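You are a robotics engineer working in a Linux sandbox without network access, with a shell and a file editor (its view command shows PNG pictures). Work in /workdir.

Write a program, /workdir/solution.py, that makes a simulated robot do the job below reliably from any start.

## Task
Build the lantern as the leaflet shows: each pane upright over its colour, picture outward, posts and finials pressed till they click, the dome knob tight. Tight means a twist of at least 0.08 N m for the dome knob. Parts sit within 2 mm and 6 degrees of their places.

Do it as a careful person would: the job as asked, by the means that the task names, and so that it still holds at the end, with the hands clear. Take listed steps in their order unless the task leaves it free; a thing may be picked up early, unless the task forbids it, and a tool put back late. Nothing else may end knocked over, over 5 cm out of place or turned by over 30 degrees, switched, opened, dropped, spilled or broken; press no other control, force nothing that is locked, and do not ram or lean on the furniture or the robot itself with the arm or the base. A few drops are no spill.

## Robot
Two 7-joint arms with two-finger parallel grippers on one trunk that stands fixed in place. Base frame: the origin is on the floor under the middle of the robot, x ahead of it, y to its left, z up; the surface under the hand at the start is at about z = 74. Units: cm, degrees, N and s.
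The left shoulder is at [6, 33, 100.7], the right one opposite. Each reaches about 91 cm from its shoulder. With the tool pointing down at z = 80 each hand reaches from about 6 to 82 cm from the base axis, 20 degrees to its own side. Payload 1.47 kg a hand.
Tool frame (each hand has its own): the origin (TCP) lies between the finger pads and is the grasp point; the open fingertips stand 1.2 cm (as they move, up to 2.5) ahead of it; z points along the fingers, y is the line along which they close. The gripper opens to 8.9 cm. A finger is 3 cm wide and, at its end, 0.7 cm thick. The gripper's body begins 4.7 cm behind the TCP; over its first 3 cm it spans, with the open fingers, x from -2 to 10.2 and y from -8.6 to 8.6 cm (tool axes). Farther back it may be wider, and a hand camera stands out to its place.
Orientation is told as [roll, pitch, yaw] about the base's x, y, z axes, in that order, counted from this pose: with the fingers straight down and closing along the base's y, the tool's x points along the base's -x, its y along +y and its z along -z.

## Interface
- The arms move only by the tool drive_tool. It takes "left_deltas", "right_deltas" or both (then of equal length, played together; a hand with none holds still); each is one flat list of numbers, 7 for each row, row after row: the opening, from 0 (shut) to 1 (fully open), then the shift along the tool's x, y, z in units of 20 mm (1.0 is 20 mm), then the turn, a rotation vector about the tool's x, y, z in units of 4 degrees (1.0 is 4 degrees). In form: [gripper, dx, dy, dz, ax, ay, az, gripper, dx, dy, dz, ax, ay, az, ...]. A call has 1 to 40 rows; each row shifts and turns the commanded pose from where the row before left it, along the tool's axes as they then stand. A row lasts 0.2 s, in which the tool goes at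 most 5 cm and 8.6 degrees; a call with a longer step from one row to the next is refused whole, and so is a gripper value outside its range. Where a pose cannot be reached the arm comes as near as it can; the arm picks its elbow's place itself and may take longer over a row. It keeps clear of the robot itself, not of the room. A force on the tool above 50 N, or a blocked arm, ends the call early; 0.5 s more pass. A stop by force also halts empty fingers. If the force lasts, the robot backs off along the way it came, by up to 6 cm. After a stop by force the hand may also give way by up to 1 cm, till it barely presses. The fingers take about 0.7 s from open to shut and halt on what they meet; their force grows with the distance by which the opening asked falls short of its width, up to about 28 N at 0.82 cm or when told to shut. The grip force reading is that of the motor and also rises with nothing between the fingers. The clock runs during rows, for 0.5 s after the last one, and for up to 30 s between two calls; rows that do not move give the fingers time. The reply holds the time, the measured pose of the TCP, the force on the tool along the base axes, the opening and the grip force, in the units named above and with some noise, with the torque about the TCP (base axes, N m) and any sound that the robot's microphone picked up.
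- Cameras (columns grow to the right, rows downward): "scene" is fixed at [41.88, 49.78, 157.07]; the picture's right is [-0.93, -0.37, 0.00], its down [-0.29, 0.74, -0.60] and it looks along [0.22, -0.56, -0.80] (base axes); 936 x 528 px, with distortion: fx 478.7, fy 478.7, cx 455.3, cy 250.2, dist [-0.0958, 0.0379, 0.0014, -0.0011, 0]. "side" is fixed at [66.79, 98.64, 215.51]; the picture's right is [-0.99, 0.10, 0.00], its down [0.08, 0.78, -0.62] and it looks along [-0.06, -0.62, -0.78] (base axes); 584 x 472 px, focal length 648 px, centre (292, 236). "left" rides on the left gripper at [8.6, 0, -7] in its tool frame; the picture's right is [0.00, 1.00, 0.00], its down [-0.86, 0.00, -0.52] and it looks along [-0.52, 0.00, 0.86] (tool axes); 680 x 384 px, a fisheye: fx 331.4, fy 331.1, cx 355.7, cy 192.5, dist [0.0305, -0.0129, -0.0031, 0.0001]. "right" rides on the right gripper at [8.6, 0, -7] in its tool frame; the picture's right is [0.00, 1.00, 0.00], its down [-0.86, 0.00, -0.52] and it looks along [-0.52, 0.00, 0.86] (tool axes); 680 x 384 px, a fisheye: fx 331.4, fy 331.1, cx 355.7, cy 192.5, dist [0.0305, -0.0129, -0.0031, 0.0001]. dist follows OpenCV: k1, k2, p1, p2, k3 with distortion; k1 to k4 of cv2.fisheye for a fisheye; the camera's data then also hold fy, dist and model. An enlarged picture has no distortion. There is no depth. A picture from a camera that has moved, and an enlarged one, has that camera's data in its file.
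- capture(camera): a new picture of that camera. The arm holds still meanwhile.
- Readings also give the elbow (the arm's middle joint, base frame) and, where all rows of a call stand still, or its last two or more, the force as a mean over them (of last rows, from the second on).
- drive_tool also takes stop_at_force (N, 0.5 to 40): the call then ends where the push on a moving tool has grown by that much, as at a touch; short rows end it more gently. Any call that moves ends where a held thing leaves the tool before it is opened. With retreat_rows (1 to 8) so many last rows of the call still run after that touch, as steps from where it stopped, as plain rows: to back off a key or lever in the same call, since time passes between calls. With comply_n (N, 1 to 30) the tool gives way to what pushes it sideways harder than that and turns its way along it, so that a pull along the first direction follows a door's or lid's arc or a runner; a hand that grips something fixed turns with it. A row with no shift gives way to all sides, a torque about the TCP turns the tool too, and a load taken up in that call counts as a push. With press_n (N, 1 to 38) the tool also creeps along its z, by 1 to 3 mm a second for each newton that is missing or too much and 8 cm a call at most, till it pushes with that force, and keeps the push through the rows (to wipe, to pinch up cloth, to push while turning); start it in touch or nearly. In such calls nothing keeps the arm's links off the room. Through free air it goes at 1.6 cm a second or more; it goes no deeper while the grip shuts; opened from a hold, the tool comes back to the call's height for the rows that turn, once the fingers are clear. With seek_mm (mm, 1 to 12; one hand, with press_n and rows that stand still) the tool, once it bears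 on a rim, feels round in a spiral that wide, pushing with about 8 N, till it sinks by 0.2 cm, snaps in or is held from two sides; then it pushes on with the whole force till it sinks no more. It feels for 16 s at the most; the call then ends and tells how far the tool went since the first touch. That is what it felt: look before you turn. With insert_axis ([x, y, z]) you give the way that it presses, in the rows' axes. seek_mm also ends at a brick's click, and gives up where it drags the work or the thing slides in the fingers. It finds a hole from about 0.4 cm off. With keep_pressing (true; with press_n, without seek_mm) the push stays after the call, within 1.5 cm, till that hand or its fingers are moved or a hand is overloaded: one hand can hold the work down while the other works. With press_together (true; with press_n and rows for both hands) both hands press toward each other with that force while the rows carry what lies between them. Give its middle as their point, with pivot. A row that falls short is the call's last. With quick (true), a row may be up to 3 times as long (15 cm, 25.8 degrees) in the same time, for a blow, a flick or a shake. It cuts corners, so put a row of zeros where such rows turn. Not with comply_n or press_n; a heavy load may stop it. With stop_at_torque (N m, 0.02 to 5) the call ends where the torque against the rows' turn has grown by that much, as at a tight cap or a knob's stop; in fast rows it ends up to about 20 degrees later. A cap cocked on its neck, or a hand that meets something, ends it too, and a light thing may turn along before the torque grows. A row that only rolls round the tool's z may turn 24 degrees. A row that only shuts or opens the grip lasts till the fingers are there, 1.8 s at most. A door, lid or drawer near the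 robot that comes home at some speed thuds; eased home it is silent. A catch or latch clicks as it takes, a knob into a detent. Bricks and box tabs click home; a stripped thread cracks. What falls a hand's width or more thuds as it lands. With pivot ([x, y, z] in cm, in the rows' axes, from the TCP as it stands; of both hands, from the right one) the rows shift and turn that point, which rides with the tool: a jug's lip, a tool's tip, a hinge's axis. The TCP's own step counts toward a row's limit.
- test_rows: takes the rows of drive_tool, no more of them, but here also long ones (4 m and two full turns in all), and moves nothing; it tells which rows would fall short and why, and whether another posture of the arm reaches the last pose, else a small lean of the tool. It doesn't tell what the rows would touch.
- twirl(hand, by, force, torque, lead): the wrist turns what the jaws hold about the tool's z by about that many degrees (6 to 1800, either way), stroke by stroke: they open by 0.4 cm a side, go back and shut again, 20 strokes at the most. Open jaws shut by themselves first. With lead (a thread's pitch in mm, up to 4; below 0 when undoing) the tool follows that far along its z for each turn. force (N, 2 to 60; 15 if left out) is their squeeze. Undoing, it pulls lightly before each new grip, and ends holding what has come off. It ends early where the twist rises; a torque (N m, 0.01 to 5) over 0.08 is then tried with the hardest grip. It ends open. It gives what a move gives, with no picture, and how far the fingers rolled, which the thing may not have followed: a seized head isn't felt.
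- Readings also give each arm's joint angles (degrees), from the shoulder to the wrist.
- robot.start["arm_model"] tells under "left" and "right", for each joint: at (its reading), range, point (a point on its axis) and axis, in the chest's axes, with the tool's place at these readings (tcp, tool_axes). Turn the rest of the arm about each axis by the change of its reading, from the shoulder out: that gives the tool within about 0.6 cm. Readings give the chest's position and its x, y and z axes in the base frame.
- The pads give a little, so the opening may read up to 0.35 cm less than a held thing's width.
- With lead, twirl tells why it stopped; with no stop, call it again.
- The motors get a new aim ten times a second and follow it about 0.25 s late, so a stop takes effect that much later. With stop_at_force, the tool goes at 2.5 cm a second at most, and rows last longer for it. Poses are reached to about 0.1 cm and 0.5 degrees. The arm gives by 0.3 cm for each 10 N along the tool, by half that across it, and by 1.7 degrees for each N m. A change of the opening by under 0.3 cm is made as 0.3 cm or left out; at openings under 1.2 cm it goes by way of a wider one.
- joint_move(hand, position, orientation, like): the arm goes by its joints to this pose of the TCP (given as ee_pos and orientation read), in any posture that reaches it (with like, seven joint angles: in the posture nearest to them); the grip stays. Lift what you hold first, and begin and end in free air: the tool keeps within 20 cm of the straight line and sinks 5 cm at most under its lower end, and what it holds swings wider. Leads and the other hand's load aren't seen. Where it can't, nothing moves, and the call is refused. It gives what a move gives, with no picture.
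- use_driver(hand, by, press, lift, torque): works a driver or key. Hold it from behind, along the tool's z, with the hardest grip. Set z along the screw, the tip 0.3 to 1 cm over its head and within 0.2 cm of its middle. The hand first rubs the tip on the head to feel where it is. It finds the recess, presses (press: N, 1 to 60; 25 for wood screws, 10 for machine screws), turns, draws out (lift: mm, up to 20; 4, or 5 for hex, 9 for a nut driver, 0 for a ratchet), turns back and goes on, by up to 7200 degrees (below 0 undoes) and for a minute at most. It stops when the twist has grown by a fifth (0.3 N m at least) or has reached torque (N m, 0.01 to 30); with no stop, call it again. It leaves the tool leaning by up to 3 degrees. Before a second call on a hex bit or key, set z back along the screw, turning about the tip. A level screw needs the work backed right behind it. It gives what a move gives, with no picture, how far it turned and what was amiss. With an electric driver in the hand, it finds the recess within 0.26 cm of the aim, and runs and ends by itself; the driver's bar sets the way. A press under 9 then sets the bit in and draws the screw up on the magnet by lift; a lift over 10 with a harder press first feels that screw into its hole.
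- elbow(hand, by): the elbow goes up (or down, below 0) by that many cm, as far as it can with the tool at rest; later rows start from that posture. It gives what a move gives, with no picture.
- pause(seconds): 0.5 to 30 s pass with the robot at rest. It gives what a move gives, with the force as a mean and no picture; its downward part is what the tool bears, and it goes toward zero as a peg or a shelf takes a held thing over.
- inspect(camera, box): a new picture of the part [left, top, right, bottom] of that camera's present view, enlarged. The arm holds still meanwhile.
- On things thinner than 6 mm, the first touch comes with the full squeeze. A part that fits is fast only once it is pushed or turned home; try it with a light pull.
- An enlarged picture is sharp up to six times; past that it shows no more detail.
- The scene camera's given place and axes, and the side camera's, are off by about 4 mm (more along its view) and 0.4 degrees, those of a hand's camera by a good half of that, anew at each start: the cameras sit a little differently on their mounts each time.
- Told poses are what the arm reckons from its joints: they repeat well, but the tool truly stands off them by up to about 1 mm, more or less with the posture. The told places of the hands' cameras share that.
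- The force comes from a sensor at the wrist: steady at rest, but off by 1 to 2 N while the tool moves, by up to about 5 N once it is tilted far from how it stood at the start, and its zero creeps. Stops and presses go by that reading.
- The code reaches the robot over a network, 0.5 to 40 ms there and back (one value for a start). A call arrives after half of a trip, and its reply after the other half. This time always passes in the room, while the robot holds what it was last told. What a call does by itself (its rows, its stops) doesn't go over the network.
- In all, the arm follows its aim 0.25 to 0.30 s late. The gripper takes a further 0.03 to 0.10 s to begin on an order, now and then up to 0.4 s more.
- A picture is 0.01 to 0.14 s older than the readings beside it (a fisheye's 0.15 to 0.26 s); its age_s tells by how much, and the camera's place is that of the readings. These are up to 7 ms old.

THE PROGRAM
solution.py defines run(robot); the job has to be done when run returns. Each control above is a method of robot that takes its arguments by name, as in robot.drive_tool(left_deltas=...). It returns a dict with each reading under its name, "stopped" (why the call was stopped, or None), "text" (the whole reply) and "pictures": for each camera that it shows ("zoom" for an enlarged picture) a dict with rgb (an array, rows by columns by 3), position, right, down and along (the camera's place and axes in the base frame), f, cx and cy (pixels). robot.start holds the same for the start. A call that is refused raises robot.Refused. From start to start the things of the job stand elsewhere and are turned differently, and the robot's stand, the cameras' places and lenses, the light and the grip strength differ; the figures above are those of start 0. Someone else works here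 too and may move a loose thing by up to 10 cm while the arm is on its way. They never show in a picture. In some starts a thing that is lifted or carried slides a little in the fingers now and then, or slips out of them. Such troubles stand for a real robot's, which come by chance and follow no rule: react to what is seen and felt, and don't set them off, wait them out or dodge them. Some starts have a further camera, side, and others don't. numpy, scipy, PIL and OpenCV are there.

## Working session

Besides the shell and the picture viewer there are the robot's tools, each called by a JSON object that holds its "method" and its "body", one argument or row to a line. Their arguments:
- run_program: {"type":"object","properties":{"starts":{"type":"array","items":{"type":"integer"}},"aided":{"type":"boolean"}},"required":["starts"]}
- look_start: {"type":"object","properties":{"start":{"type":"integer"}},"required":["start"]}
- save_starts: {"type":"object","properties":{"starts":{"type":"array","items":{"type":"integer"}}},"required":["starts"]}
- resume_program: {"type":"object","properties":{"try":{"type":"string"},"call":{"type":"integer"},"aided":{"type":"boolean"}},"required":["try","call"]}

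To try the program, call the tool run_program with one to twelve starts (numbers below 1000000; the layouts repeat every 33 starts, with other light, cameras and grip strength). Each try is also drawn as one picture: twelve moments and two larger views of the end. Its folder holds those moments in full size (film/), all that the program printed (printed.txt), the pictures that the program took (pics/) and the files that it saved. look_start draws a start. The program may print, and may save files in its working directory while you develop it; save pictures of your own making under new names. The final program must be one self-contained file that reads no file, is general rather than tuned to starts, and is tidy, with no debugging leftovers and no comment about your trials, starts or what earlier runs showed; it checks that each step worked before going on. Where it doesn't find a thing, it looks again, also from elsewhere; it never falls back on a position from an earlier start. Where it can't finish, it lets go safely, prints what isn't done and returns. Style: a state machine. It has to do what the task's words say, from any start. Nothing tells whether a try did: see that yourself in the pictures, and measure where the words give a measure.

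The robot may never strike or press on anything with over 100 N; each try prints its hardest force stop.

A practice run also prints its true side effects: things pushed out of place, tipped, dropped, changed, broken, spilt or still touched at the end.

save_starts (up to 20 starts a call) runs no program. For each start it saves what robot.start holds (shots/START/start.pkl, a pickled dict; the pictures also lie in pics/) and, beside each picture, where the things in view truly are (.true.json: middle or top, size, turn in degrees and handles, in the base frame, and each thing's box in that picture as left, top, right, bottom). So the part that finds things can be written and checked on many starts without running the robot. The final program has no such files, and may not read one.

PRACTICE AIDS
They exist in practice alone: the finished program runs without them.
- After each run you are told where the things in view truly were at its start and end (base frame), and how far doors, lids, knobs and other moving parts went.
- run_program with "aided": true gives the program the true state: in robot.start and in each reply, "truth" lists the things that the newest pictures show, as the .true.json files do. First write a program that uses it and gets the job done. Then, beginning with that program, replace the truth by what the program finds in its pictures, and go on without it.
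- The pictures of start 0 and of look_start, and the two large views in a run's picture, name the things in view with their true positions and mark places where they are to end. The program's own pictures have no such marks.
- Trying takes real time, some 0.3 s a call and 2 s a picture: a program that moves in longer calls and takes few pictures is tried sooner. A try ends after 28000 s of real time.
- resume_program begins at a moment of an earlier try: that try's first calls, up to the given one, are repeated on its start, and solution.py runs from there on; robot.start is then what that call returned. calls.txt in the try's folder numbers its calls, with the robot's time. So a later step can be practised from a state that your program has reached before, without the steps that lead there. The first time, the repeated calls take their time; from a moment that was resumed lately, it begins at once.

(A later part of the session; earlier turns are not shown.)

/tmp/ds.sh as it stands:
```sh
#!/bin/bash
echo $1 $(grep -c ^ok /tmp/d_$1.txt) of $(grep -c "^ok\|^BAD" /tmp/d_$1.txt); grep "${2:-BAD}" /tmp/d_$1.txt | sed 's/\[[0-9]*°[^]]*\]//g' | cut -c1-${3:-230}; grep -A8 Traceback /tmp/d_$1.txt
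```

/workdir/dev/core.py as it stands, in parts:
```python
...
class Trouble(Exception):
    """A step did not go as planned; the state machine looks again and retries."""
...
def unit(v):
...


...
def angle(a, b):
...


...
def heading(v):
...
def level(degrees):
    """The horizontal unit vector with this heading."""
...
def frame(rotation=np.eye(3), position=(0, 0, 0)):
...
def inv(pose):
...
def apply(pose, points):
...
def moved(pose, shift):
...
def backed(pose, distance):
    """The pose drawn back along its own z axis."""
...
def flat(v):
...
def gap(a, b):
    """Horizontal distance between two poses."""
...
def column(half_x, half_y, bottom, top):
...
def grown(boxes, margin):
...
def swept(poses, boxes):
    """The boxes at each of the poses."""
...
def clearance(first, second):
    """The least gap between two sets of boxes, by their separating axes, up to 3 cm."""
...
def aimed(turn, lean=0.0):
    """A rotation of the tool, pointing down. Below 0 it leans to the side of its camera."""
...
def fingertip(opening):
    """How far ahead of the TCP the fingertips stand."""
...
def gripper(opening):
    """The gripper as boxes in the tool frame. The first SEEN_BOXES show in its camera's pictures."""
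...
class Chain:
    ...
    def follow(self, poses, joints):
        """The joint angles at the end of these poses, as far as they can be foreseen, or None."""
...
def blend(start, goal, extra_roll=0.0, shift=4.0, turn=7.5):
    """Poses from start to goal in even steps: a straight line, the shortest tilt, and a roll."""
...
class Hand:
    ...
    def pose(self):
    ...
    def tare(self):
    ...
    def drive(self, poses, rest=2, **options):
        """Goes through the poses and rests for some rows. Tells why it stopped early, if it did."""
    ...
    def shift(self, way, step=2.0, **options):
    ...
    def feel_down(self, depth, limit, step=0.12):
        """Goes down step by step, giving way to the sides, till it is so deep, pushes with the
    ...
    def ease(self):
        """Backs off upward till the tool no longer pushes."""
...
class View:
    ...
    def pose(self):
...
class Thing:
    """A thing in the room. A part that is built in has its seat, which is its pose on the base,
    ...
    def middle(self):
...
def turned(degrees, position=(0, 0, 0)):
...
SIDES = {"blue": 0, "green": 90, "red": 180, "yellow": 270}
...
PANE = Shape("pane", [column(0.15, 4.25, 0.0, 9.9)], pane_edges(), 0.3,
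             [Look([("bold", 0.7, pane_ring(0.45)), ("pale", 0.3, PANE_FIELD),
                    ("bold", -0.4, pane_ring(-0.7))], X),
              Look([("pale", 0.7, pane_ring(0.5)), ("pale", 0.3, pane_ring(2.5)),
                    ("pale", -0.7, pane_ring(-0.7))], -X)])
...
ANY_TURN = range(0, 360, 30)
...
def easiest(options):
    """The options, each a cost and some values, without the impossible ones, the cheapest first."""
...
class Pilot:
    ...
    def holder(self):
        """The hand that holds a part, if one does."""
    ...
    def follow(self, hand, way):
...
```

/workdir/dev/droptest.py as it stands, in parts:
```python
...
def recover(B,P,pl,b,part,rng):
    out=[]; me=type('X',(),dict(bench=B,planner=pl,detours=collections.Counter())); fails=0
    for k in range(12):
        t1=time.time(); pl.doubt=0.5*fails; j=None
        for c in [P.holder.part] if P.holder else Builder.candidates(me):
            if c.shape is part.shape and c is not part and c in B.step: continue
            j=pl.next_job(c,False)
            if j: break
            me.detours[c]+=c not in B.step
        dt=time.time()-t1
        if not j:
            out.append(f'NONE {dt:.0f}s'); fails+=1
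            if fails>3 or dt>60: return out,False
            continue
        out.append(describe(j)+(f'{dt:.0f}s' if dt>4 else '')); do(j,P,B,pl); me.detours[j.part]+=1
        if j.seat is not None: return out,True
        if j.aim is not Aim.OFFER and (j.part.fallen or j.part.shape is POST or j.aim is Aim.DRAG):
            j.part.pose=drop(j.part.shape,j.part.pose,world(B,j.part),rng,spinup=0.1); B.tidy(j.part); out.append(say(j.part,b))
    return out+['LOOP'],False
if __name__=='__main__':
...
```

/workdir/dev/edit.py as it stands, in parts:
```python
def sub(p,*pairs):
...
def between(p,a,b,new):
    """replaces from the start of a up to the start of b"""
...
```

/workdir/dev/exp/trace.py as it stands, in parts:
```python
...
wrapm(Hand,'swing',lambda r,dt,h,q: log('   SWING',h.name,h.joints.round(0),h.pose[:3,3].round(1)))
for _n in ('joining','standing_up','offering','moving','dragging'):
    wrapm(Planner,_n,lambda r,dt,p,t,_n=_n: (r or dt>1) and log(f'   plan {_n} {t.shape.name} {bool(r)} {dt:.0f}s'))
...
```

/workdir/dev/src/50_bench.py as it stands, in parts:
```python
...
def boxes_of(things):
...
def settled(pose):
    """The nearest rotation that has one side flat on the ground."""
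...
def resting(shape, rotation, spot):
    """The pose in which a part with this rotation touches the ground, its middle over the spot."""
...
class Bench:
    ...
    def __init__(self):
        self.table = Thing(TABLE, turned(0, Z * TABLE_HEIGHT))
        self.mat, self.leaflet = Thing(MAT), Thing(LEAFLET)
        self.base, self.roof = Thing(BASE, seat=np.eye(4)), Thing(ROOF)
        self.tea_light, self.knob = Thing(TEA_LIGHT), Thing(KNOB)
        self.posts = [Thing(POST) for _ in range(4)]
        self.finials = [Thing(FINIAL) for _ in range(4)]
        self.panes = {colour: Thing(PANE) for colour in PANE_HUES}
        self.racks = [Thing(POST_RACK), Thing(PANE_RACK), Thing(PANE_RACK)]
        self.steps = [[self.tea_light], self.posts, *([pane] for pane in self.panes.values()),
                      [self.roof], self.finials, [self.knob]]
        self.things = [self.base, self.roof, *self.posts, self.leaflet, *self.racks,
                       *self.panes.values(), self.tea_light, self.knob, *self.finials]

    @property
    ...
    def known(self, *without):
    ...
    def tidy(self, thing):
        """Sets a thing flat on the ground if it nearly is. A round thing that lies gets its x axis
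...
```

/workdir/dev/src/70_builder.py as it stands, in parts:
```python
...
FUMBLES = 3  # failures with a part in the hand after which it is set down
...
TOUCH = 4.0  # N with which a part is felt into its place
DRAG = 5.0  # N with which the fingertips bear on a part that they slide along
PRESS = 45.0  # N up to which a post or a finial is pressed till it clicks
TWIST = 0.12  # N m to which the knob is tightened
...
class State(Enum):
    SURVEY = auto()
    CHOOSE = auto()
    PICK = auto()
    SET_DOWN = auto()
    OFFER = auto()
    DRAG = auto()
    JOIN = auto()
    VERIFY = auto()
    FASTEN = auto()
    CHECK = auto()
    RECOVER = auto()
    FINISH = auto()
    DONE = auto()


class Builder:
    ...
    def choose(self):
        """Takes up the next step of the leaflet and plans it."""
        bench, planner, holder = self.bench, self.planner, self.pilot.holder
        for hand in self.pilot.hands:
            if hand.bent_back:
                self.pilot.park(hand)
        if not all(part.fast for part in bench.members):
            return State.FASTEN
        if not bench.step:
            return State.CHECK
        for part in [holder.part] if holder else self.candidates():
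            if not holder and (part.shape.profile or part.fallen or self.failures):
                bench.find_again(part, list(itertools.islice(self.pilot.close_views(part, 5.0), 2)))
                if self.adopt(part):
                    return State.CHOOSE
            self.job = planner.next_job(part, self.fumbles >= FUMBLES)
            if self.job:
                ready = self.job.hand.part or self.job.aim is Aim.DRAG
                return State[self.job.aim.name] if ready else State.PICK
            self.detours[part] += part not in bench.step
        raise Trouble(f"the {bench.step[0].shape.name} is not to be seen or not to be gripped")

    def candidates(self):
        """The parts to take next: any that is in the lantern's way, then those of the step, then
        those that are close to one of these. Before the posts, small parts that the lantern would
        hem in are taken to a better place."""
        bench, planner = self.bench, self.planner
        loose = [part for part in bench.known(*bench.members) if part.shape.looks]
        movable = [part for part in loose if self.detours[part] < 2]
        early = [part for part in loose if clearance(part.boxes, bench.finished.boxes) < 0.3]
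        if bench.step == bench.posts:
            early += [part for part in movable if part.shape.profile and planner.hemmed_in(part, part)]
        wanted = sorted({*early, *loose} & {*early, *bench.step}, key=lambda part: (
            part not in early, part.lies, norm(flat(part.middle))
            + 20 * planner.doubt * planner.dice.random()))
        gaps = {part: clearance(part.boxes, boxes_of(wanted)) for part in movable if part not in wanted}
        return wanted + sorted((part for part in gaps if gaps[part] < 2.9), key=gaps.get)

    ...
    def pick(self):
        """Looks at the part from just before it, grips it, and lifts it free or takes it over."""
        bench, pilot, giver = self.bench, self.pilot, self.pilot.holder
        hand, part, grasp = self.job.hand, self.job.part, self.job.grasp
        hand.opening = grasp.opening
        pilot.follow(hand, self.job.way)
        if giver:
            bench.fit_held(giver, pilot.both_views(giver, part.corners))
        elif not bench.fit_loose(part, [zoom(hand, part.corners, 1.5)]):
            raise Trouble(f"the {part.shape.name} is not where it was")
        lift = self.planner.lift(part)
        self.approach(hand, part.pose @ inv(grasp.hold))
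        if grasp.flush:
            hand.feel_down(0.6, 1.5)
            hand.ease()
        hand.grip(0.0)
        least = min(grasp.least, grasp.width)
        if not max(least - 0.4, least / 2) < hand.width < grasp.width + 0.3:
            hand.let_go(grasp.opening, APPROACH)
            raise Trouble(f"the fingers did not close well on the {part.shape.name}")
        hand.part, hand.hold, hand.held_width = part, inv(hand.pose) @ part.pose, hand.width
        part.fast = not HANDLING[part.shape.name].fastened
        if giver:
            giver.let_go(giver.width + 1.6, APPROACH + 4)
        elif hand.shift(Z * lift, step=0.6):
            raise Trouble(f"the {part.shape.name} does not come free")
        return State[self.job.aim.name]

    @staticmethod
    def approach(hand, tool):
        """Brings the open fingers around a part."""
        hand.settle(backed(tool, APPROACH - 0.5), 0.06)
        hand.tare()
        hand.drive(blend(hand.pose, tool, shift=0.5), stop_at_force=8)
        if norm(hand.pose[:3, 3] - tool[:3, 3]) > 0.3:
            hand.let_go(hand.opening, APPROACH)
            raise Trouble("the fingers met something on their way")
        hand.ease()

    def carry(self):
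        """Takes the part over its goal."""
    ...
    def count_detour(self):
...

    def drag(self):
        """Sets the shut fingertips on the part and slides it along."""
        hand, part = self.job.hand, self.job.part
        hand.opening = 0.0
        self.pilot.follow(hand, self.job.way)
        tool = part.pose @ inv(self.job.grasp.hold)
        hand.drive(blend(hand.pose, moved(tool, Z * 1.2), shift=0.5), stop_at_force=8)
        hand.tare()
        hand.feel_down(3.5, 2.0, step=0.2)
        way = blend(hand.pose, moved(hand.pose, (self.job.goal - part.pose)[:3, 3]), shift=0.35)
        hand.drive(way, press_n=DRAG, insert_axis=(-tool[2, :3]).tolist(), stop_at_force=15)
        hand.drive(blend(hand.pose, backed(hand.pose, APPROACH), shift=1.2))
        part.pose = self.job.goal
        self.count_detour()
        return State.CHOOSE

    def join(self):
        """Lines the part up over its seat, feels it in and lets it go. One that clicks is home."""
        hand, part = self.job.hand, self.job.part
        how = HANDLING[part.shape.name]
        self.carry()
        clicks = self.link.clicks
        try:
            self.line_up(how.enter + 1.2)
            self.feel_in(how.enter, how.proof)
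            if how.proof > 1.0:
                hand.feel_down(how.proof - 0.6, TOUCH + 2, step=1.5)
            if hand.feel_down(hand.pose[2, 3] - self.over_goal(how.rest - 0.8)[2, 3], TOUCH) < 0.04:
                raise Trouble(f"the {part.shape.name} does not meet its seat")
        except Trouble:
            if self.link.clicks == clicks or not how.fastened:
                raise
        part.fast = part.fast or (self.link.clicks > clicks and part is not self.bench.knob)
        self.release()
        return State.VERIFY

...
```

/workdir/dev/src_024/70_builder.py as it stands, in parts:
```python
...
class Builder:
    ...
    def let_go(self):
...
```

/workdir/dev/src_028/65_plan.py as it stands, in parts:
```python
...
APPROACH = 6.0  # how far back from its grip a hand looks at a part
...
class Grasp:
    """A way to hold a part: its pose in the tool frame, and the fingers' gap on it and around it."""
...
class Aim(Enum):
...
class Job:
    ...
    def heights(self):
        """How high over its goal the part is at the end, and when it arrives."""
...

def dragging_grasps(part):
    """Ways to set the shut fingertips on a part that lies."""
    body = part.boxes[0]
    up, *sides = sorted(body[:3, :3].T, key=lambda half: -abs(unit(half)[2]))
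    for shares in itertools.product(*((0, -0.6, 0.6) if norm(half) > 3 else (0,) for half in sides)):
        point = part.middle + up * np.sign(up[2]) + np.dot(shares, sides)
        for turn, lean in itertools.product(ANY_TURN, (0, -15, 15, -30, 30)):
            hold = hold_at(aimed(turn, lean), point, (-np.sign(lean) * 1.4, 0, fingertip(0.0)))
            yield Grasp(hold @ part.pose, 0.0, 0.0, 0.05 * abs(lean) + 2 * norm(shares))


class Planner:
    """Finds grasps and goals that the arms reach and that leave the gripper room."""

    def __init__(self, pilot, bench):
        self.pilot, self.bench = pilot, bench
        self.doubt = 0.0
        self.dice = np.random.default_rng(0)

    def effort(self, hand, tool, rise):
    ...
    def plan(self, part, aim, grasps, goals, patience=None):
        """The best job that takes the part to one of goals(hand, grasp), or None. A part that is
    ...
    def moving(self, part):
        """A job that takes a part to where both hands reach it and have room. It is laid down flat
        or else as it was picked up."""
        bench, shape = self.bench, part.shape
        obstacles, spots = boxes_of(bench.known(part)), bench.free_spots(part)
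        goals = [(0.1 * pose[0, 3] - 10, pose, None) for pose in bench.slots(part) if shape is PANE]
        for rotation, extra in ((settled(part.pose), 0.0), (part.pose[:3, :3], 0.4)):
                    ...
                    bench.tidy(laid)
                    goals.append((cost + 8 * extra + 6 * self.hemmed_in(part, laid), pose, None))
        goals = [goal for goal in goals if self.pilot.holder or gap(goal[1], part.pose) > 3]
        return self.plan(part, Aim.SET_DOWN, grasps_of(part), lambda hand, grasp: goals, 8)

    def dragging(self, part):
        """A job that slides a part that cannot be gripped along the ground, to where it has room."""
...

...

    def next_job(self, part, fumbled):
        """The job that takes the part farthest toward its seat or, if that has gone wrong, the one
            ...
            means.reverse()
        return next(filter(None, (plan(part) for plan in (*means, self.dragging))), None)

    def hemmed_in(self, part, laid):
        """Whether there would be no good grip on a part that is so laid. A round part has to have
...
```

```bash
cd /workdir; sed -n 55,77p dev/plantest.py; python3 - <<'E'
import sys; sys.path.insert(0,'dev')
from edit import *
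between('65_plan.py','def dragging_grasps(part):','class Planner:','''def pushing_grasps(part, turn, ground):
    """Ways to set the shut fingertips on the ground behind a part that is to go to this heading."""
    way, foot, shut = level(turn), flat(part.middle) + Z * ground, gripper(0.0)
    foot = next(spot for spot in foot - np.outer(np.arange(1.5, 15, 0.25), way)
                if clearance(turned(turn, spot) @ column(0.7, 1.5, 0, 15)[None], part.boxes) > 0.4)
    for side, aside, lean in itertools.product(SIDES.values(), (0, -1, 1), (0, -12, 12, -30, 30)):
        narrow, raised = side % 180 == 0, 0.1 + 1.5 * level(abs(lean))[1]
        tip = apply(turned(turn, foot), (-0.8 * narrow, aside, raised))
        tool = backed(frame(aimed(turn + side, lean), tip), fingertip(0.0))
        if clearance(tool @ shut, part.boxes) > 0.1 > clearance(moved(tool, way) @ shut, part.boxes):
            yield Grasp(inv(tool) @ part.pose, 0.0, 0.0, 0.05 * abs(lean) + abs(aside) + narrow, True)


''')
between('65_plan.py','    def dragging(self, part):','    def next_job(','''    def pushing(self, part):
        """A job that pushes a part that cannot be gripped to where it has room or, after several
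        failures, to anywhere else."""
        bench, shape, options = self.bench, part.shape, []
        things = boxes_of(bench.known(part))
        obstacles = np.concatenate([things, bench.mat.boxes])
        contact = min(0.0, clearance(part.boxes, obstacles))
        inland = np.maximum(np.abs(part.middle - bench.mat.middle), (13, 30, 0))
        ground = max(bench.ground(part.middle), heights(part.boxes)[0])
        for turn, length in itertools.product(range(0, 360, 15), (2, 4, 6, 9, 12)):
            way = blend(part.pose, moved(part.pose, length * level(turn)), shift=1.0)
            spot = flat(apply(way[-1], shape.middle))
            laid = Thing(shape, resting(shape, settled(part.pose), spot + Z * bench.ground(spot)))
            bench.tidy(laid)
            if (not self.pilot.holder and clearance(swept(way, shape.boxes), obstacles) > contact - 0.12
                    and (np.abs(spot - bench.mat.middle) <= inland)[:2].all()):
                room = clearance(laid.boxes, things)
                cramped = room < 0 or self.hemmed_in(part, laid)
                slant = min(angle(level(turn), axis) for axis in (*laid.pose.T[:3, :3], *-laid.pose.T[:3, :3]))
                cost = 0.1 * (length + spot[0]) - room + 0.05 * slant + self.doubt * self.dice.random()
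                if self.doubt > 1 or not cramped:
                    options.append((cost + 6 * cramped, turn, way))
        for turn, way in easiest(options):
            grasps = (grasp for grasp in pushing_grasps(part, turn, ground)
                      if clearance(swept(way, inv(grasp.hold) @ gripper(0.0)), things) > 0.3)
            job = self.plan(part, Aim.PUSH, grasps, lambda hand, grasp: [(0.0, way[-1], None)], 2)
            if job:
                return job
        return None

''')
sub('65_plan.py','    DRAG = auto()','    PUSH = auto()','job.aim is Aim.DRAG','job.aim is Aim.PUSH','self.dragging','self.pushing',
'''        goals = [goal for goal in goals if self.pilot.holder or gap(goal[1], part.pose) > 3]
''','''        wanted = grown(boxes_of(other for other in bench.known(part) if other in bench.step), 3.0)
        goals = [(cost, pose, seat) for cost, pose, seat in goals
                 if self.pilot.holder or gap(pose, part.pose) > 3
                 and (part in bench.step or clearance(pose @ shape.boxes, wanted) > 2.9)]
''')
between('70_builder.py','    def drag(self):','    def join(self):','''    def push(self):
        """Sets the shut fingertips down behind the part and pushes it along."""
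        hand, part = self.job.hand, self.job.part
        hand.opening = 0.0
        self.pilot.follow(hand, self.job.way)
        self.approach(hand, part.pose @ inv(self.job.grasp.hold), flush=True)
        way = (self.job.goal - part.pose)[:3, 3]
        hand.shift(way + 0.5 * unit(way), step=0.5, stop_at_force=6)
        hand.shift(Z * 0.1 - 0.5 * unit(way))
        hand.let_go(0.0, APPROACH)
        part.pose = self.job.goal
        self.count_detour()
        return State.CHOOSE

''')
sub('70_builder.py','    DRAG = auto()','    PUSH = auto()','Aim.DRAG','Aim.PUSH','DRAG = 5.0  # N with which the fingertips bear on a part that they slide along\n','',
'''        self.approach(hand, part.pose @ inv(grasp.hold))
        if grasp.flush:
            hand.feel_down(0.6, 1.5)
            hand.ease()
''','''        self.approach(hand, part.pose @ inv(grasp.hold), grasp.flush)
''','''    def approach(hand, tool):
        """Brings the open fingers around a part."""''','''    def approach(hand, tool, flush=False):
        """Brings the fingers around or beside a part and, if flush, right down to the ground."""''',
'''            raise Trouble("the fingers met something on their way")
''','''            raise Trouble("the fingers met something on their way")
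        if flush:
            hand.feel_down(0.6, 1.5)
''','''        gaps = {part: clearance(part.boxes, boxes_of(wanted)) for part in movable if part not in wanted}
''','''        gaps = {part: clearance(part.boxes, grown(boxes_of(wanted), 3.0))
                for part in movable if part not in wanted}
''')
sub('50_bench.py','''        self.steps = [[self.tea_light], self.posts, *([pane] for pane in self.panes.values()),
                      [self.roof], self.finials, [self.knob]]
        self.things = [self.base, self.roof, *self.posts, self.leaflet, *self.racks,
                       *self.panes.values(), self.tea_light, self.knob, *self.finials]
''','''        panes = list(self.panes.values())
        self.steps = [[self.tea_light], self.posts, panes[:2], panes[2:], [self.roof], self.finials,
                      [self.knob]]
        self.things = [self.base, self.roof, *self.posts, self.leaflet, *self.racks, *panes,
                       self.tea_light, self.knob, *self.finials]
''')
E
sed -i 's/dragging/pushing/; s/'"'drag'"'/'"'push'"'/' dev/exp/trace.py; sed -i 's/Aim.DRAG/Aim.PUSH/g' dev/plantest.py dev/droptest.py dev/why.py
python3 - <<'E'
s=open('/workdir/dev/droptest.py').read()
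s=s.replace("            if c.shape is part.shape and c is not part and c in B.step: continue\n","            if c.shape is part.shape and c is not part and c in B.step and c.shape is not PANE: continue\n")
s=s.replace("        if j.seat is not None: return out,True\n","        if j.seat is not None:\n            if j.part is part: return out,True\n            continue\n")
s=s.replace("fails=0\n","fails=1\n").replace("if fails>3 or","if fails>5 or").replace("range(12)","range(16)")
open('/workdir/dev/droptest.py','w').write(s)
E
python3 dev/build.py; time /tmp/dt.sh pane 60; /tmp/ds.sh pane "BAD\|P:\|NONE" 330
```

```text
def describe(job):
    t=job.part.pose@inv(job.grasp.hold); g=job.tool(0)
    return f"{job.aim.name[0]}:{job.part.shape.name[:4]}:{job.hand.name[0].upper()}[{angle(t[:3,2],-Z):.0f}°/{heading(t[:3,0]):.0f}>{angle(g[:3,2],-Z):.0f}°/{heading(g[:3,0]):.0f} c{job.grasp.cost:.1f}]"
TOPS=[]
def do(job,P,B,pl):
    h,part,giver=job.hand,job.part,P.holder
    if job.aim is Aim.DRAG:
        h.opening=0.0; P.follow(h,job.way); h.drive(blend(h.pose,part.pose@inv(job.grasp.hold))); h.drive(blend(h.pose,job.tool(0))); h.drive(blend(h.pose,backed(h.pose,6))); part.pose=job.goal; return
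    if not h.part:
        h.opening=job.grasp.opening; P.follow(h,job.way); lift=pl.lift(part); grip=part.pose@inv(job.grasp.hold)
        h.drive(blend(h.pose,grip)); h.grip(job.grasp.width)
        h.part,h.hold,h.held_width=part,job.grasp.hold,job.grasp.width
        if giver: giver.let_go(giver.width+1.6,10)
        else: h.shift(Z*lift)
    low,high=job.heights
    f=P.follow; P.follow=lambda hand,way: (hand.part and TOPS.append(np.mean([heights(w@hand.load)[0]-74.8 for w in way])),f(hand,way))
    try: P.travel(h,job.tool(high),leeway(job.tool(low)))
    finally: P.follow=f
    if job.aim is Aim.OFFER: return
    h.drive(blend(h.pose,job.tool(low))); h.let_go(job.grasp.opening,APPROACH); part.pose=job.goal
    if job.seat is not None: part.seat=job.seat
    elif part.shape.profile and not part.lies: part.pose=levelled(job.goal,74.8)
    B.tidy(part)
pane 56 of 60
ok  pane 13 L29 [64 -4] m9 [9.4, -13.2, 1.6] t90 h180 n0 | NONE 3s O:pane:R J:pane:L
BAD pane 18 L29 [64 -4] m7 [-2.7, 10.0, 1.1] t90 h-1 n166 | S:fini:L4s S:fini:L NONE 2s NONE 2s NONE 2s NONE 2s NONE 2s
BAD pane 19 L19 [64  1] m7 [-9.1, 3.6, 2.1] t90 h-68 n29 | S:fini:L NONE 3s NONE 3s NONE 4s NONE 4s NONE 4s
BAD pane 30 L3 [54  1] m7 [3.1, 10.1, 1.8] t90 h0 n156 | J:pane:L P:fini:L5s [-3.5, 14.3, 1.0] t0 h168 S:fini:L NONE 2s NONE 2s P:pane:L [1.1, 10.1, 1.8] t89 h-0 n157 P:pane:L [3.1, 10.1, 1.8] t90 h0 n156 P:pane:R [5.1, 10.1, 1.8] t90 h0 n156 P:pane:R [7.1, 10.1, 1.8] t90 h0 n156 P:pane:L [3.1, 10.1, 1.8] t90 h0 n156 P:pane:L [1
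BAD pane 49 L1 [64  6] m7 [-8.4, 11.5, 1.8] t90 h87 n24 | S:fini:L4s S:fini:L S:pane:L NONE 3s NONE 3s P:pane:L [-5.2, 13.6, 0.5] t90 h87 n5 P:pane:L [-3.6, 19.4, 0.2] t90 h87 n0 P:pane:L [-3.1, 21.3, 0.2] t90 h87 n0 P:pane:L [-3.1, 23.3, 0.2] t90 h87 n0 P:pane:L [-3.1, 25.3, 0.2] t90 h87 n0 P:pane:L [-3.1, 27.3, 0.2] t90 h87 n0
real	2m48.285s
user	4m37.191s
sys	0m1.005s
```

```bash
cd /workdir; cat dev/why.py dev/showdrop.py | head -60; python3 dev/showdrop.py pane 18,19,30,49; grep "^ok" /tmp/d_pane.txt | sed 's/.*| //; s/\[[^]]*\]//g; s/[thn]-\?[0-9]\+//g; s/[0-9]*s\b//g; s/:[LR]//g; s/  */ /g' | sort | uniq -c | sort -rn
```

```text
import sys; sys.path.insert(0,'/workdir/dev')
from droptest import *
name=sys.argv[1].replace('_',' ')
C=collections.Counter()
def count(n):
    f=getattr(Planner,n)
    def g(*a,**k):
        if n=='rehearse': r=f(*a,**k); C[n]+=1; return r
        return (C.update([n]) or x for x in f(*a,**k))
    setattr(Planner,n,g)
for n in('grips','placings','rehearse'): count(n)
for n in('joining','standing_up','offering','moving','dragging'):
    def w(n=n,f=getattr(Planner,n)):
        def g(s,p):
            C.clear(); t=time.time(); r=f(s,p)
            if C or time.time()-t>1: print('   ',n,bool(r),dict(C),f'{time.time()-t:.1f}s',flush=True)
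            return r
        setattr(Planner,n,g)
    w()
for seed in map(int,sys.argv[2:]):
    n,F,B,P,pl,b,part=scenario(name,seed); print(seed,b,say(part,b),'lift',pl.lift(part)); print(*recover(B,P,pl,b,part,np.random.default_rng(seed))[0])
import sys; sys.path.insert(0,'/workdir/dev')
from droptest import *
def render(B,part,b,extra=NO_BOXES,px=380,span=46,label=''):
    """oblique view from the robot's side, ray cast"""
    c=flat(part.middle)*0.7+flat(b)*0.3+Z*77; look=unit((0.35,0.12,-1)); right=unit(np.cross(look,Z)); down=np.cross(look,right)
    u=(np.arange(px)/px-.5)*span; O=(c-60*look+u[None,:,None]*right+u[:,None,None]*down).reshape(-1,3); best=np.full(len(O),1e9); im=np.zeros((len(O),3))
    items=[(bx,(170,200,225)) for bx in B.table.boxes]+[(bx,(100,130,90)) for bx in B.mat.boxes]+[(bx,(90,90,90)) for bx in extra]
    for t in B.known(): items+=[(bx,(255,80,255) if t is part else {PANE:(230,230,230),ROOF:(40,40,200),BASE:(50,70,110),POST_RACK:(110,160,210),PANE_RACK:(110,160,210),LEAFLET:(250,250,250),TEA_LIGHT:(250,250,250)}.get(t.shape,(30,190,240))) for bx in t.boxes]
    for bx,col in items:
        M=np.linalg.inv(bx); s=O@M[:3,:3].T+M[:3,3]; d=M[:3,:3]@look+1e-9; t1,t2=(-1-s)/d,(1-s)/d; lo=np.minimum(t1,t2); tn=lo.max(1); hit=(tn<np.maximum(t1,t2).min(1))&(tn<best)
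        sh=0.45+0.55*np.abs(unit(bx[:3,:3].T)@unit((0.3,-0.45,-1))); best[hit]=tn[hit]; im[hit]=sh[lo[hit].argmax(1)][:,None]*col
    im=im.reshape(px,px,3).astype(np.uint8); cv2.putText(im,label,(4,16),0,0.5,(0,0,0),2); return im
if __name__=='__main__':
    ims=[]
    for seed in map(int,sys.argv[2:]):
        n,F,B,P,pl,b,part=scenario(sys.argv[1].replace('_',' '),seed); ims.append(render(B,part,b,px=300,label=f'{seed} b{b[:2].astype(int)}'))
    cv2.imwrite('/workdir/view/a.png',montage(ims,5))
     29 O:pane J:pane
     13 J:pane O:pane J:pane
      7 J:pane
      3 S:pane O:pane J:pane
      3 S:pane J:pane
      1 NONE O:pane J:paneTraceback (most recent call last):
  File "/workdir/dev/showdrop.py", line 15, in <module>
    for seed in map(int,sys.argv[2:]):
                ~~~^^^^^^^^^^^^^^^^^^
ValueError: invalid literal for int() with base 10: '18,19,30,49'
```

View /workdir/view/a.png

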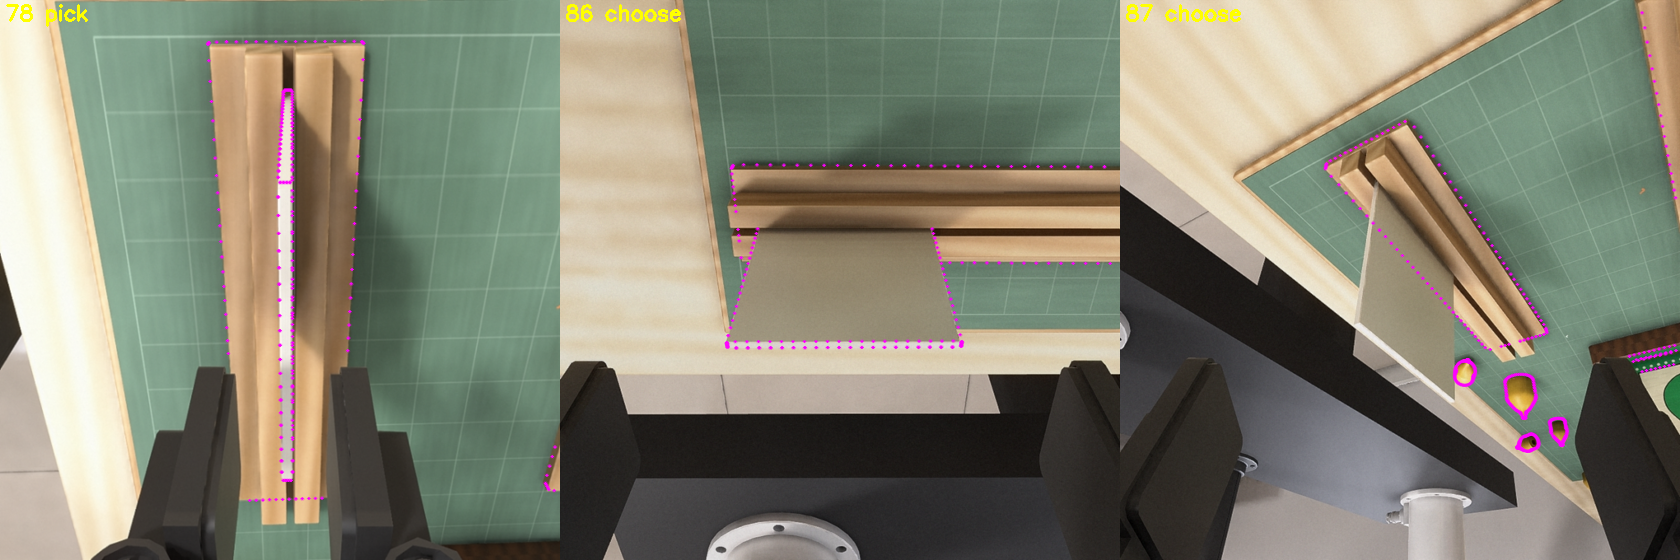

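```bash
cd /workdir; sed -i "s/'dragging'/'pushing'/" dev/why.py; sed -i 's/px=300,/px=380,span=36,/' dev/showdrop.py; python3 dev/showdrop.py pane 18 19 30 49
```

```text
(no output)
```

View /workdir/view/a.png

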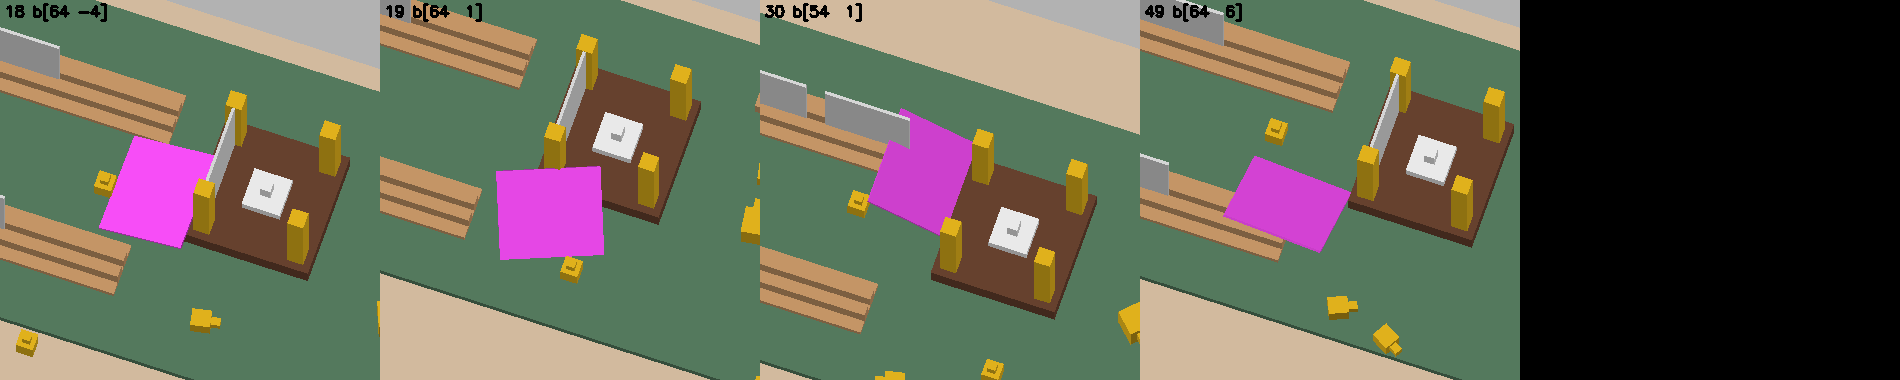

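```bash
cd /workdir; python3 - <<'E'
import sys; sys.path.insert(0,'dev')
from edit import *
between('65_plan.py','def pushing_grasps(','class Planner:','''def pushing_grasps(part, turn, ground):
    """Ways to set the shut fingertips on the ground behind a part that is to go to this heading,
    or on the raised half of a pane that leans."""
    way, foot, shut = level(turn), flat(part.middle) + Z * ground, gripper(0.0)
    foot = next(spot for spot in foot - np.outer(np.arange(1.5, 15, 0.25), way)
                if clearance(turned(turn, spot) @ column(0.7, 1.5, 0, 15)[None], part.boxes) > 0.4)
    for side, aside, lean in itertools.product(SIDES.values(), (0, -1, 1), (0, -12, 12, -30, 30)):
        narrow, raised = side % 180 == 0, 0.1 + 1.5 * level(abs(lean))[1]
        tip = apply(turned(turn, foot), (-0.8 * narrow, aside, raised))
        tool = backed(frame(aimed(turn + side, lean), tip), fingertip(0.0))
        if clearance(tool @ shut, part.boxes) > 0.1 > clearance(moved(tool, way) @ shut, part.boxes):
            yield Grasp(inv(tool) @ part.pose, 0.0, 0.0, 0.05 * abs(lean) + abs(aside) + narrow)
    if part.shape is PANE and part.middle[2] > ground + 0.6:
        rise = part.pose[:3, :3] @ unit(part.pose[2, :3] * (0, 1, 1))
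        for side, lean, far in itertools.product(ANY_TURN, (0, -15, 15, -30, 30), (0.5, 2.5)):
            tip = part.middle + far * rise + Z * 1.0
            tool = backed(frame(aimed(side, lean), tip), fingertip(0.0))
            yield Grasp(inv(tool) @ part.pose, 0.0, 0.0, 0.05 * abs(lean) + 3.5 - far)


''')
sub('65_plan.py','''    def pushing(self, part):
        """A job that pushes a part that cannot be gripped to where it has room or, after several
        failures, to anywhere else."""''','''    def pushing(self, part, anywhere=False):
        """A job that pushes a part that cannot be gripped, to where it has room or to anywhere."""''',
'contact = min(0.0, clearance(part.boxes, obstacles))','contact = min(0.0, clearance(part.boxes, obstacles)) - 0.1 - 0.1 * self.doubt','> contact - 0.12','> contact',
'''                cost = 0.1 * (length + spot[0]) - room + 0.05 * slant + self.doubt * self.dice.random()
                if self.doubt > 1 or not cramped:
                    options.append((cost + 6 * cramped, turn, way))
''','''                cost = 0.1 * spot[0] - room + 0.05 * slant + self.doubt * self.dice.random()
                if anywhere or not cramped:
                    options.append((cost + length * (-0.3 if cramped else 0.1), turn, way))
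''')
sub('70_builder.py','''        for part in [holder.part] if holder else self.candidates():
''','''        parts = [holder.part] if holder else self.candidates()
        for part in parts:
''','''            self.job = planner.next_job(part, self.fumbles >= FUMBLES)
            if self.job:
                ready = self.job.hand.part or self.job.aim is Aim.PUSH
                return State[self.job.aim.name] if ready else State.PICK
            self.detours[part] += part not in bench.step
''','''            self.job = planner.next_job(part, self.fumbles >= FUMBLES)
            if self.job:
                ready = self.job.hand.part or self.job.aim is Aim.PUSH
                return State[self.job.aim.name] if ready else State.PICK
            self.detours[part] += part not in bench.step
        for part in parts if self.failures > 1 else ():
            self.job = part in bench.step and planner.pushing(part, anywhere=True)
            if self.job:
                return State.PUSH
''','''        self.approach(hand, part.pose @ inv(self.job.grasp.hold), flush=True)
        way = (self.job.goal - part.pose)[:3, 3]
        hand.shift(way + 0.5 * unit(way), step=0.5, stop_at_force=6)
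        hand.shift(Z * 0.1 - 0.5 * unit(way))
''','''        tool, way = part.pose @ inv(self.job.grasp.hold), (self.job.goal - part.pose)[:3, 3]
        hand.drive(blend(hand.pose, moved(tool, Z * 0.6), shift=0.5), stop_at_force=8)
        hand.tare()
        hand.feel_down(2.0, 2.0, step=0.2)
        hand.shift(way + 0.5 * unit(way), step=0.4, press_n=BEARING, stop_at_force=12,
                   insert_axis=(-tool[2, :3]).tolist())
        hand.ease()
        hand.shift(Z * 0.2 - 0.3 * unit(way))
''','''PRESS = 45.0''','''BEARING = 3.0  # N with which the fingertips bear down while they push a part along
PRESS = 45.0''','''        self.approach(hand, part.pose @ inv(grasp.hold), grasp.flush)
''','''        self.approach(hand, part.pose @ inv(grasp.hold))
        if grasp.flush:
            hand.feel_down(0.6, 1.5)
            hand.ease()
''','''    def approach(hand, tool, flush=False):
        """Brings the fingers around or beside a part and, if flush, right down to the ground."""''','''    def approach(hand, tool):
        """Brings the open fingers around a part."""''','''        if flush:
            hand.feel_down(0.6, 1.5)
''','')
sub('dev/droptest.py','''        dt=time.time()-t1
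''','''        if not j and fails>1: j=pl.pushing(part,True)
        dt=time.time()-t1
''')
E
python3 dev/build.py; time /tmp/dt.sh pane 60; /tmp/ds.sh pane "BAD\|P:\|NONE" 400
```

```text
pane 59 of 60
ok  pane 13 L29 [64 -4] m9 [9.4, -13.2, 1.6] t90 h180 n0 | NONE 3s O:pane:R J:pane:L
ok  pane 18 L29 [64 -4] m7 [-2.7, 10.0, 1.1] t90 h-1 n166 | S:fini:L P:pane:L [-2.7, 18.9, 0.2] t90 h-1 n180 O:pane:L J:pane:R
ok  pane 19 L19 [64  1] m7 [-9.1, 3.6, 2.1] t90 h-68 n29 | S:fini:L P:pane:L [-15.0, -2.5, 0.2] t90 h-68 n0 O:pane:R J:pane:L
ok  pane 30 L3 [54  1] m7 [3.1, 10.1, 1.8] t90 h0 n156 | J:pane:L P:fini:R4s [-0.6, 16.5, 1.0] t0 h168 S:fini:L NONE 2s P:pane:L [-8.9, 10.1, 1.8] t91 h1 n157 S:fini:L P:pane:L [-14.9, 8.5, 1.4] t72 h-2 n162 O:pane:R J:pane:L
BAD pane 49 L1 [64  6] m7 [-8.4, 11.5, 1.8] t90 h87 n24 | S:fini:L S:fini:L S:pane:L NONE 3s P:pane:L [-8.4, 23.5, 1.8] t90 h87 n24 P:pane:L [-8.3, 11.5, 1.8] t90 h87 n24 P:pane:L [-8.3, 23.5, 1.8] t90 h87 n24 P:pane:L [-8.3, 11.5, 1.8] t90 h87 n24 P:pane:L [-8.3, 20.5, 1.8] t90 h87 n24 P:pane:L [-8.3, 29.5, 1.8] t90 h87 n24 P:pane:L [-8.3, 17.5, 1.8] t90 h87 n24 P:pane:L [-8.3, 29.5, 1.8] t90 h87
real	2m28.639s
user	3m51.209s
sys	0m0.481s
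```

```bash
cd /workdir; python3 - <<'E'
import sys; sys.path.insert(0,'dev')
from edit import *
sub('65_plan.py','''                cost = 0.1 * spot[0] - room + 0.05 * slant + self.doubt * self.dice.random()
                if anywhere or not cramped:
                    options.append((cost + length * (-0.3 if cramped else 0.1), turn, way))
''','''                if anywhere:
                    options.append((self.dice.random() - 0.03 * length, turn, way))
                elif room > 0 and not self.hemmed_in(part, laid):
                    options.append((0.1 * (length + spot[0]) - room + 0.05 * slant, turn, way))
''','''                cramped = room < 0 or self.hemmed_in(part, laid)
''','')
E
python3 dev/build.py dev/exp/trace.py dev/exp/resume.py; python3 dev/droptest.py pane 49, | sed 's/\[[0-9]*°[^]]*\]//g' | cut -c1-400; echo "027_start409 388 2 5" > /tmp/resume
```

```text
BAD pane 49 L1 [64  6] m7 [-8.4, 11.5, 1.8] t90 h87 n24 | S:fini:L4s S:fini:L S:pane:L NONE 3s P:pane:L [-8.4, 20.5, 1.8] t90 h87 n24 P:pane:L [-6.1, 11.8, 1.2] t90 h87 n16 P:pane:L [-2.0, 19.5, 0.2] t90 h89 n0 P:pane:L [-2.0, 13.5, 0.2] t90 h89 n0 P:pane:L [-2.5, 11.6, 0.2] t90 h89 n0 NONE 4s NONE 4s NONE 4s P:pane:L4s [-1.1, 10.2, 0.2] t90 h89 n0 P:pane:L4s [0.9, 6.7, 0.2] t90 h89 n0 P:pane:L7s 
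0 of 1
```

{"method": "resume_program", "body": {
  "try": "027_start409",
  "call": 388
}}

```text
start 409: the program crashed; ended at 1212 s after 340 calls; force stops 0; side effects: none; picture: runs/030_start409/film.png
truly, at the start (base frame, cm): battery tea light middle [47.5, -15.3, 76.6], turned 77.0 degrees; blue pane middle [68.8, 12.3, 80.3], turned -90.0 degrees; green pane middle [52.8, 12.3, 80.3], turned -90.0 degrees; yellow pane middle [68.8, 22.7, 80.3], turned -90.0 degrees; red pane middle [52.8, 22.7, 80.3], turned -90.0 degrees; lantern roof middle [59.5, -35.5, 77.6], turned -88.0 degrees; grooved post middle [74.0, -17.7, 80.8], turned -90.0 degrees; grooved post middle [74.0, -22.9, 80.8], turned -90.0 degrees; grooved post middle [74.0, -28.1, 80.8], turned -90.0 degrees; grooved post middle [74.0, -33.3, 80.8], turned -90.0 degrees; corner finial middle [42.2, -22.6, 74.9], turned -4.0 degrees; corner finial middle [53.6, -1.0, 75.7], turned 79.0 degrees; corner finial middle [49.8, -39.2, 74.9], turned -94.0 degrees; corner finial middle [45.5, -2.8, 75.7], turned 28.0 degrees; dome knob middle [55.2, -19.5, 76.2], turned 109.0 degrees; front pane rack middle [53.0, 17.5, 75.9], turned -90.0 degrees
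truly, at the end (base frame, cm): battery tea light middle [64.1, -4.0, 77.6], turned -162.0 degrees; blue pane middle [68.8, -3.9, 81.7], turned 90.0 degrees; green pane middle [64.6, 11.5, 76.2], turned 1.0 degrees; yellow pane middle [52.9, 12.9, 80.3], turned 90.0 degrees; red pane middle [52.8, 22.7, 80.3], turned -90.0 degrees; lantern roof middle [59.5, -35.5, 77.6], turned -88.0 degrees; grooved post middle [68.8, 0.8, 81.3], turned 180.0 degrees; grooved post middle [68.8, -8.6, 81.3], turned 0.0 degrees; grooved post middle [59.4, 0.7, 81.3], turned 0.0 degrees; grooved post middle [59.4, -8.7, 81.3], turned 0.0 degrees; corner finial middle [42.2, -22.6, 74.9], turned -4.0 degrees; corner finial middle [50.3, -6.9, 76.2], turned -135.0 degrees; corner finial middle [49.8, -39.2, 74.9], turned -94.0 degrees; corner finial middle [45.5, -2.8, 75.7], turned 28.0 degrees; dome knob middle [55.2, -19.5, 76.2], turned 109.0 degrees; back pane rack middle [68.9, 17.5, 75.9], turned -89.0 degrees
choose: the pane is not to be seen or not to be gripped
choose: the pane is not to be seen or not to be gripped
[340 calls, 45 views, 772s real, t=1205]
Traceback (most recent call last):
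  File "solution.py", line 2552, in run
    try: _run(robot)
         ~~~~^^^^^^^
  File "solution.py", line 2569, in _run
    b.run()
    ~~~~~^^
  File "solution.py", line 2120, in run
    state = getattr(self, state.name.lower())()
  File "solution.py", line 2544, in g
    try: return f(b)
                ~^^^
  File "solution.py", line 2179, in choose
    self.job = part in bench.step and planner.pushing(part, anywhere=True)
                                      ~~~~~~~~~~~~~~~^^^^^^^^^^^^^^^^^^^^^
  File "solution.py", line 2489, in g
    t=time.time(); r=f(*a,**k); after(r,time.time()-t,*a,**k); return r
                                ~~~~~^^^^^^^^^^^^^^^^^^^^^^^^
TypeError: <lambda>() got an unexpected keyword argument 'anywhere'
```

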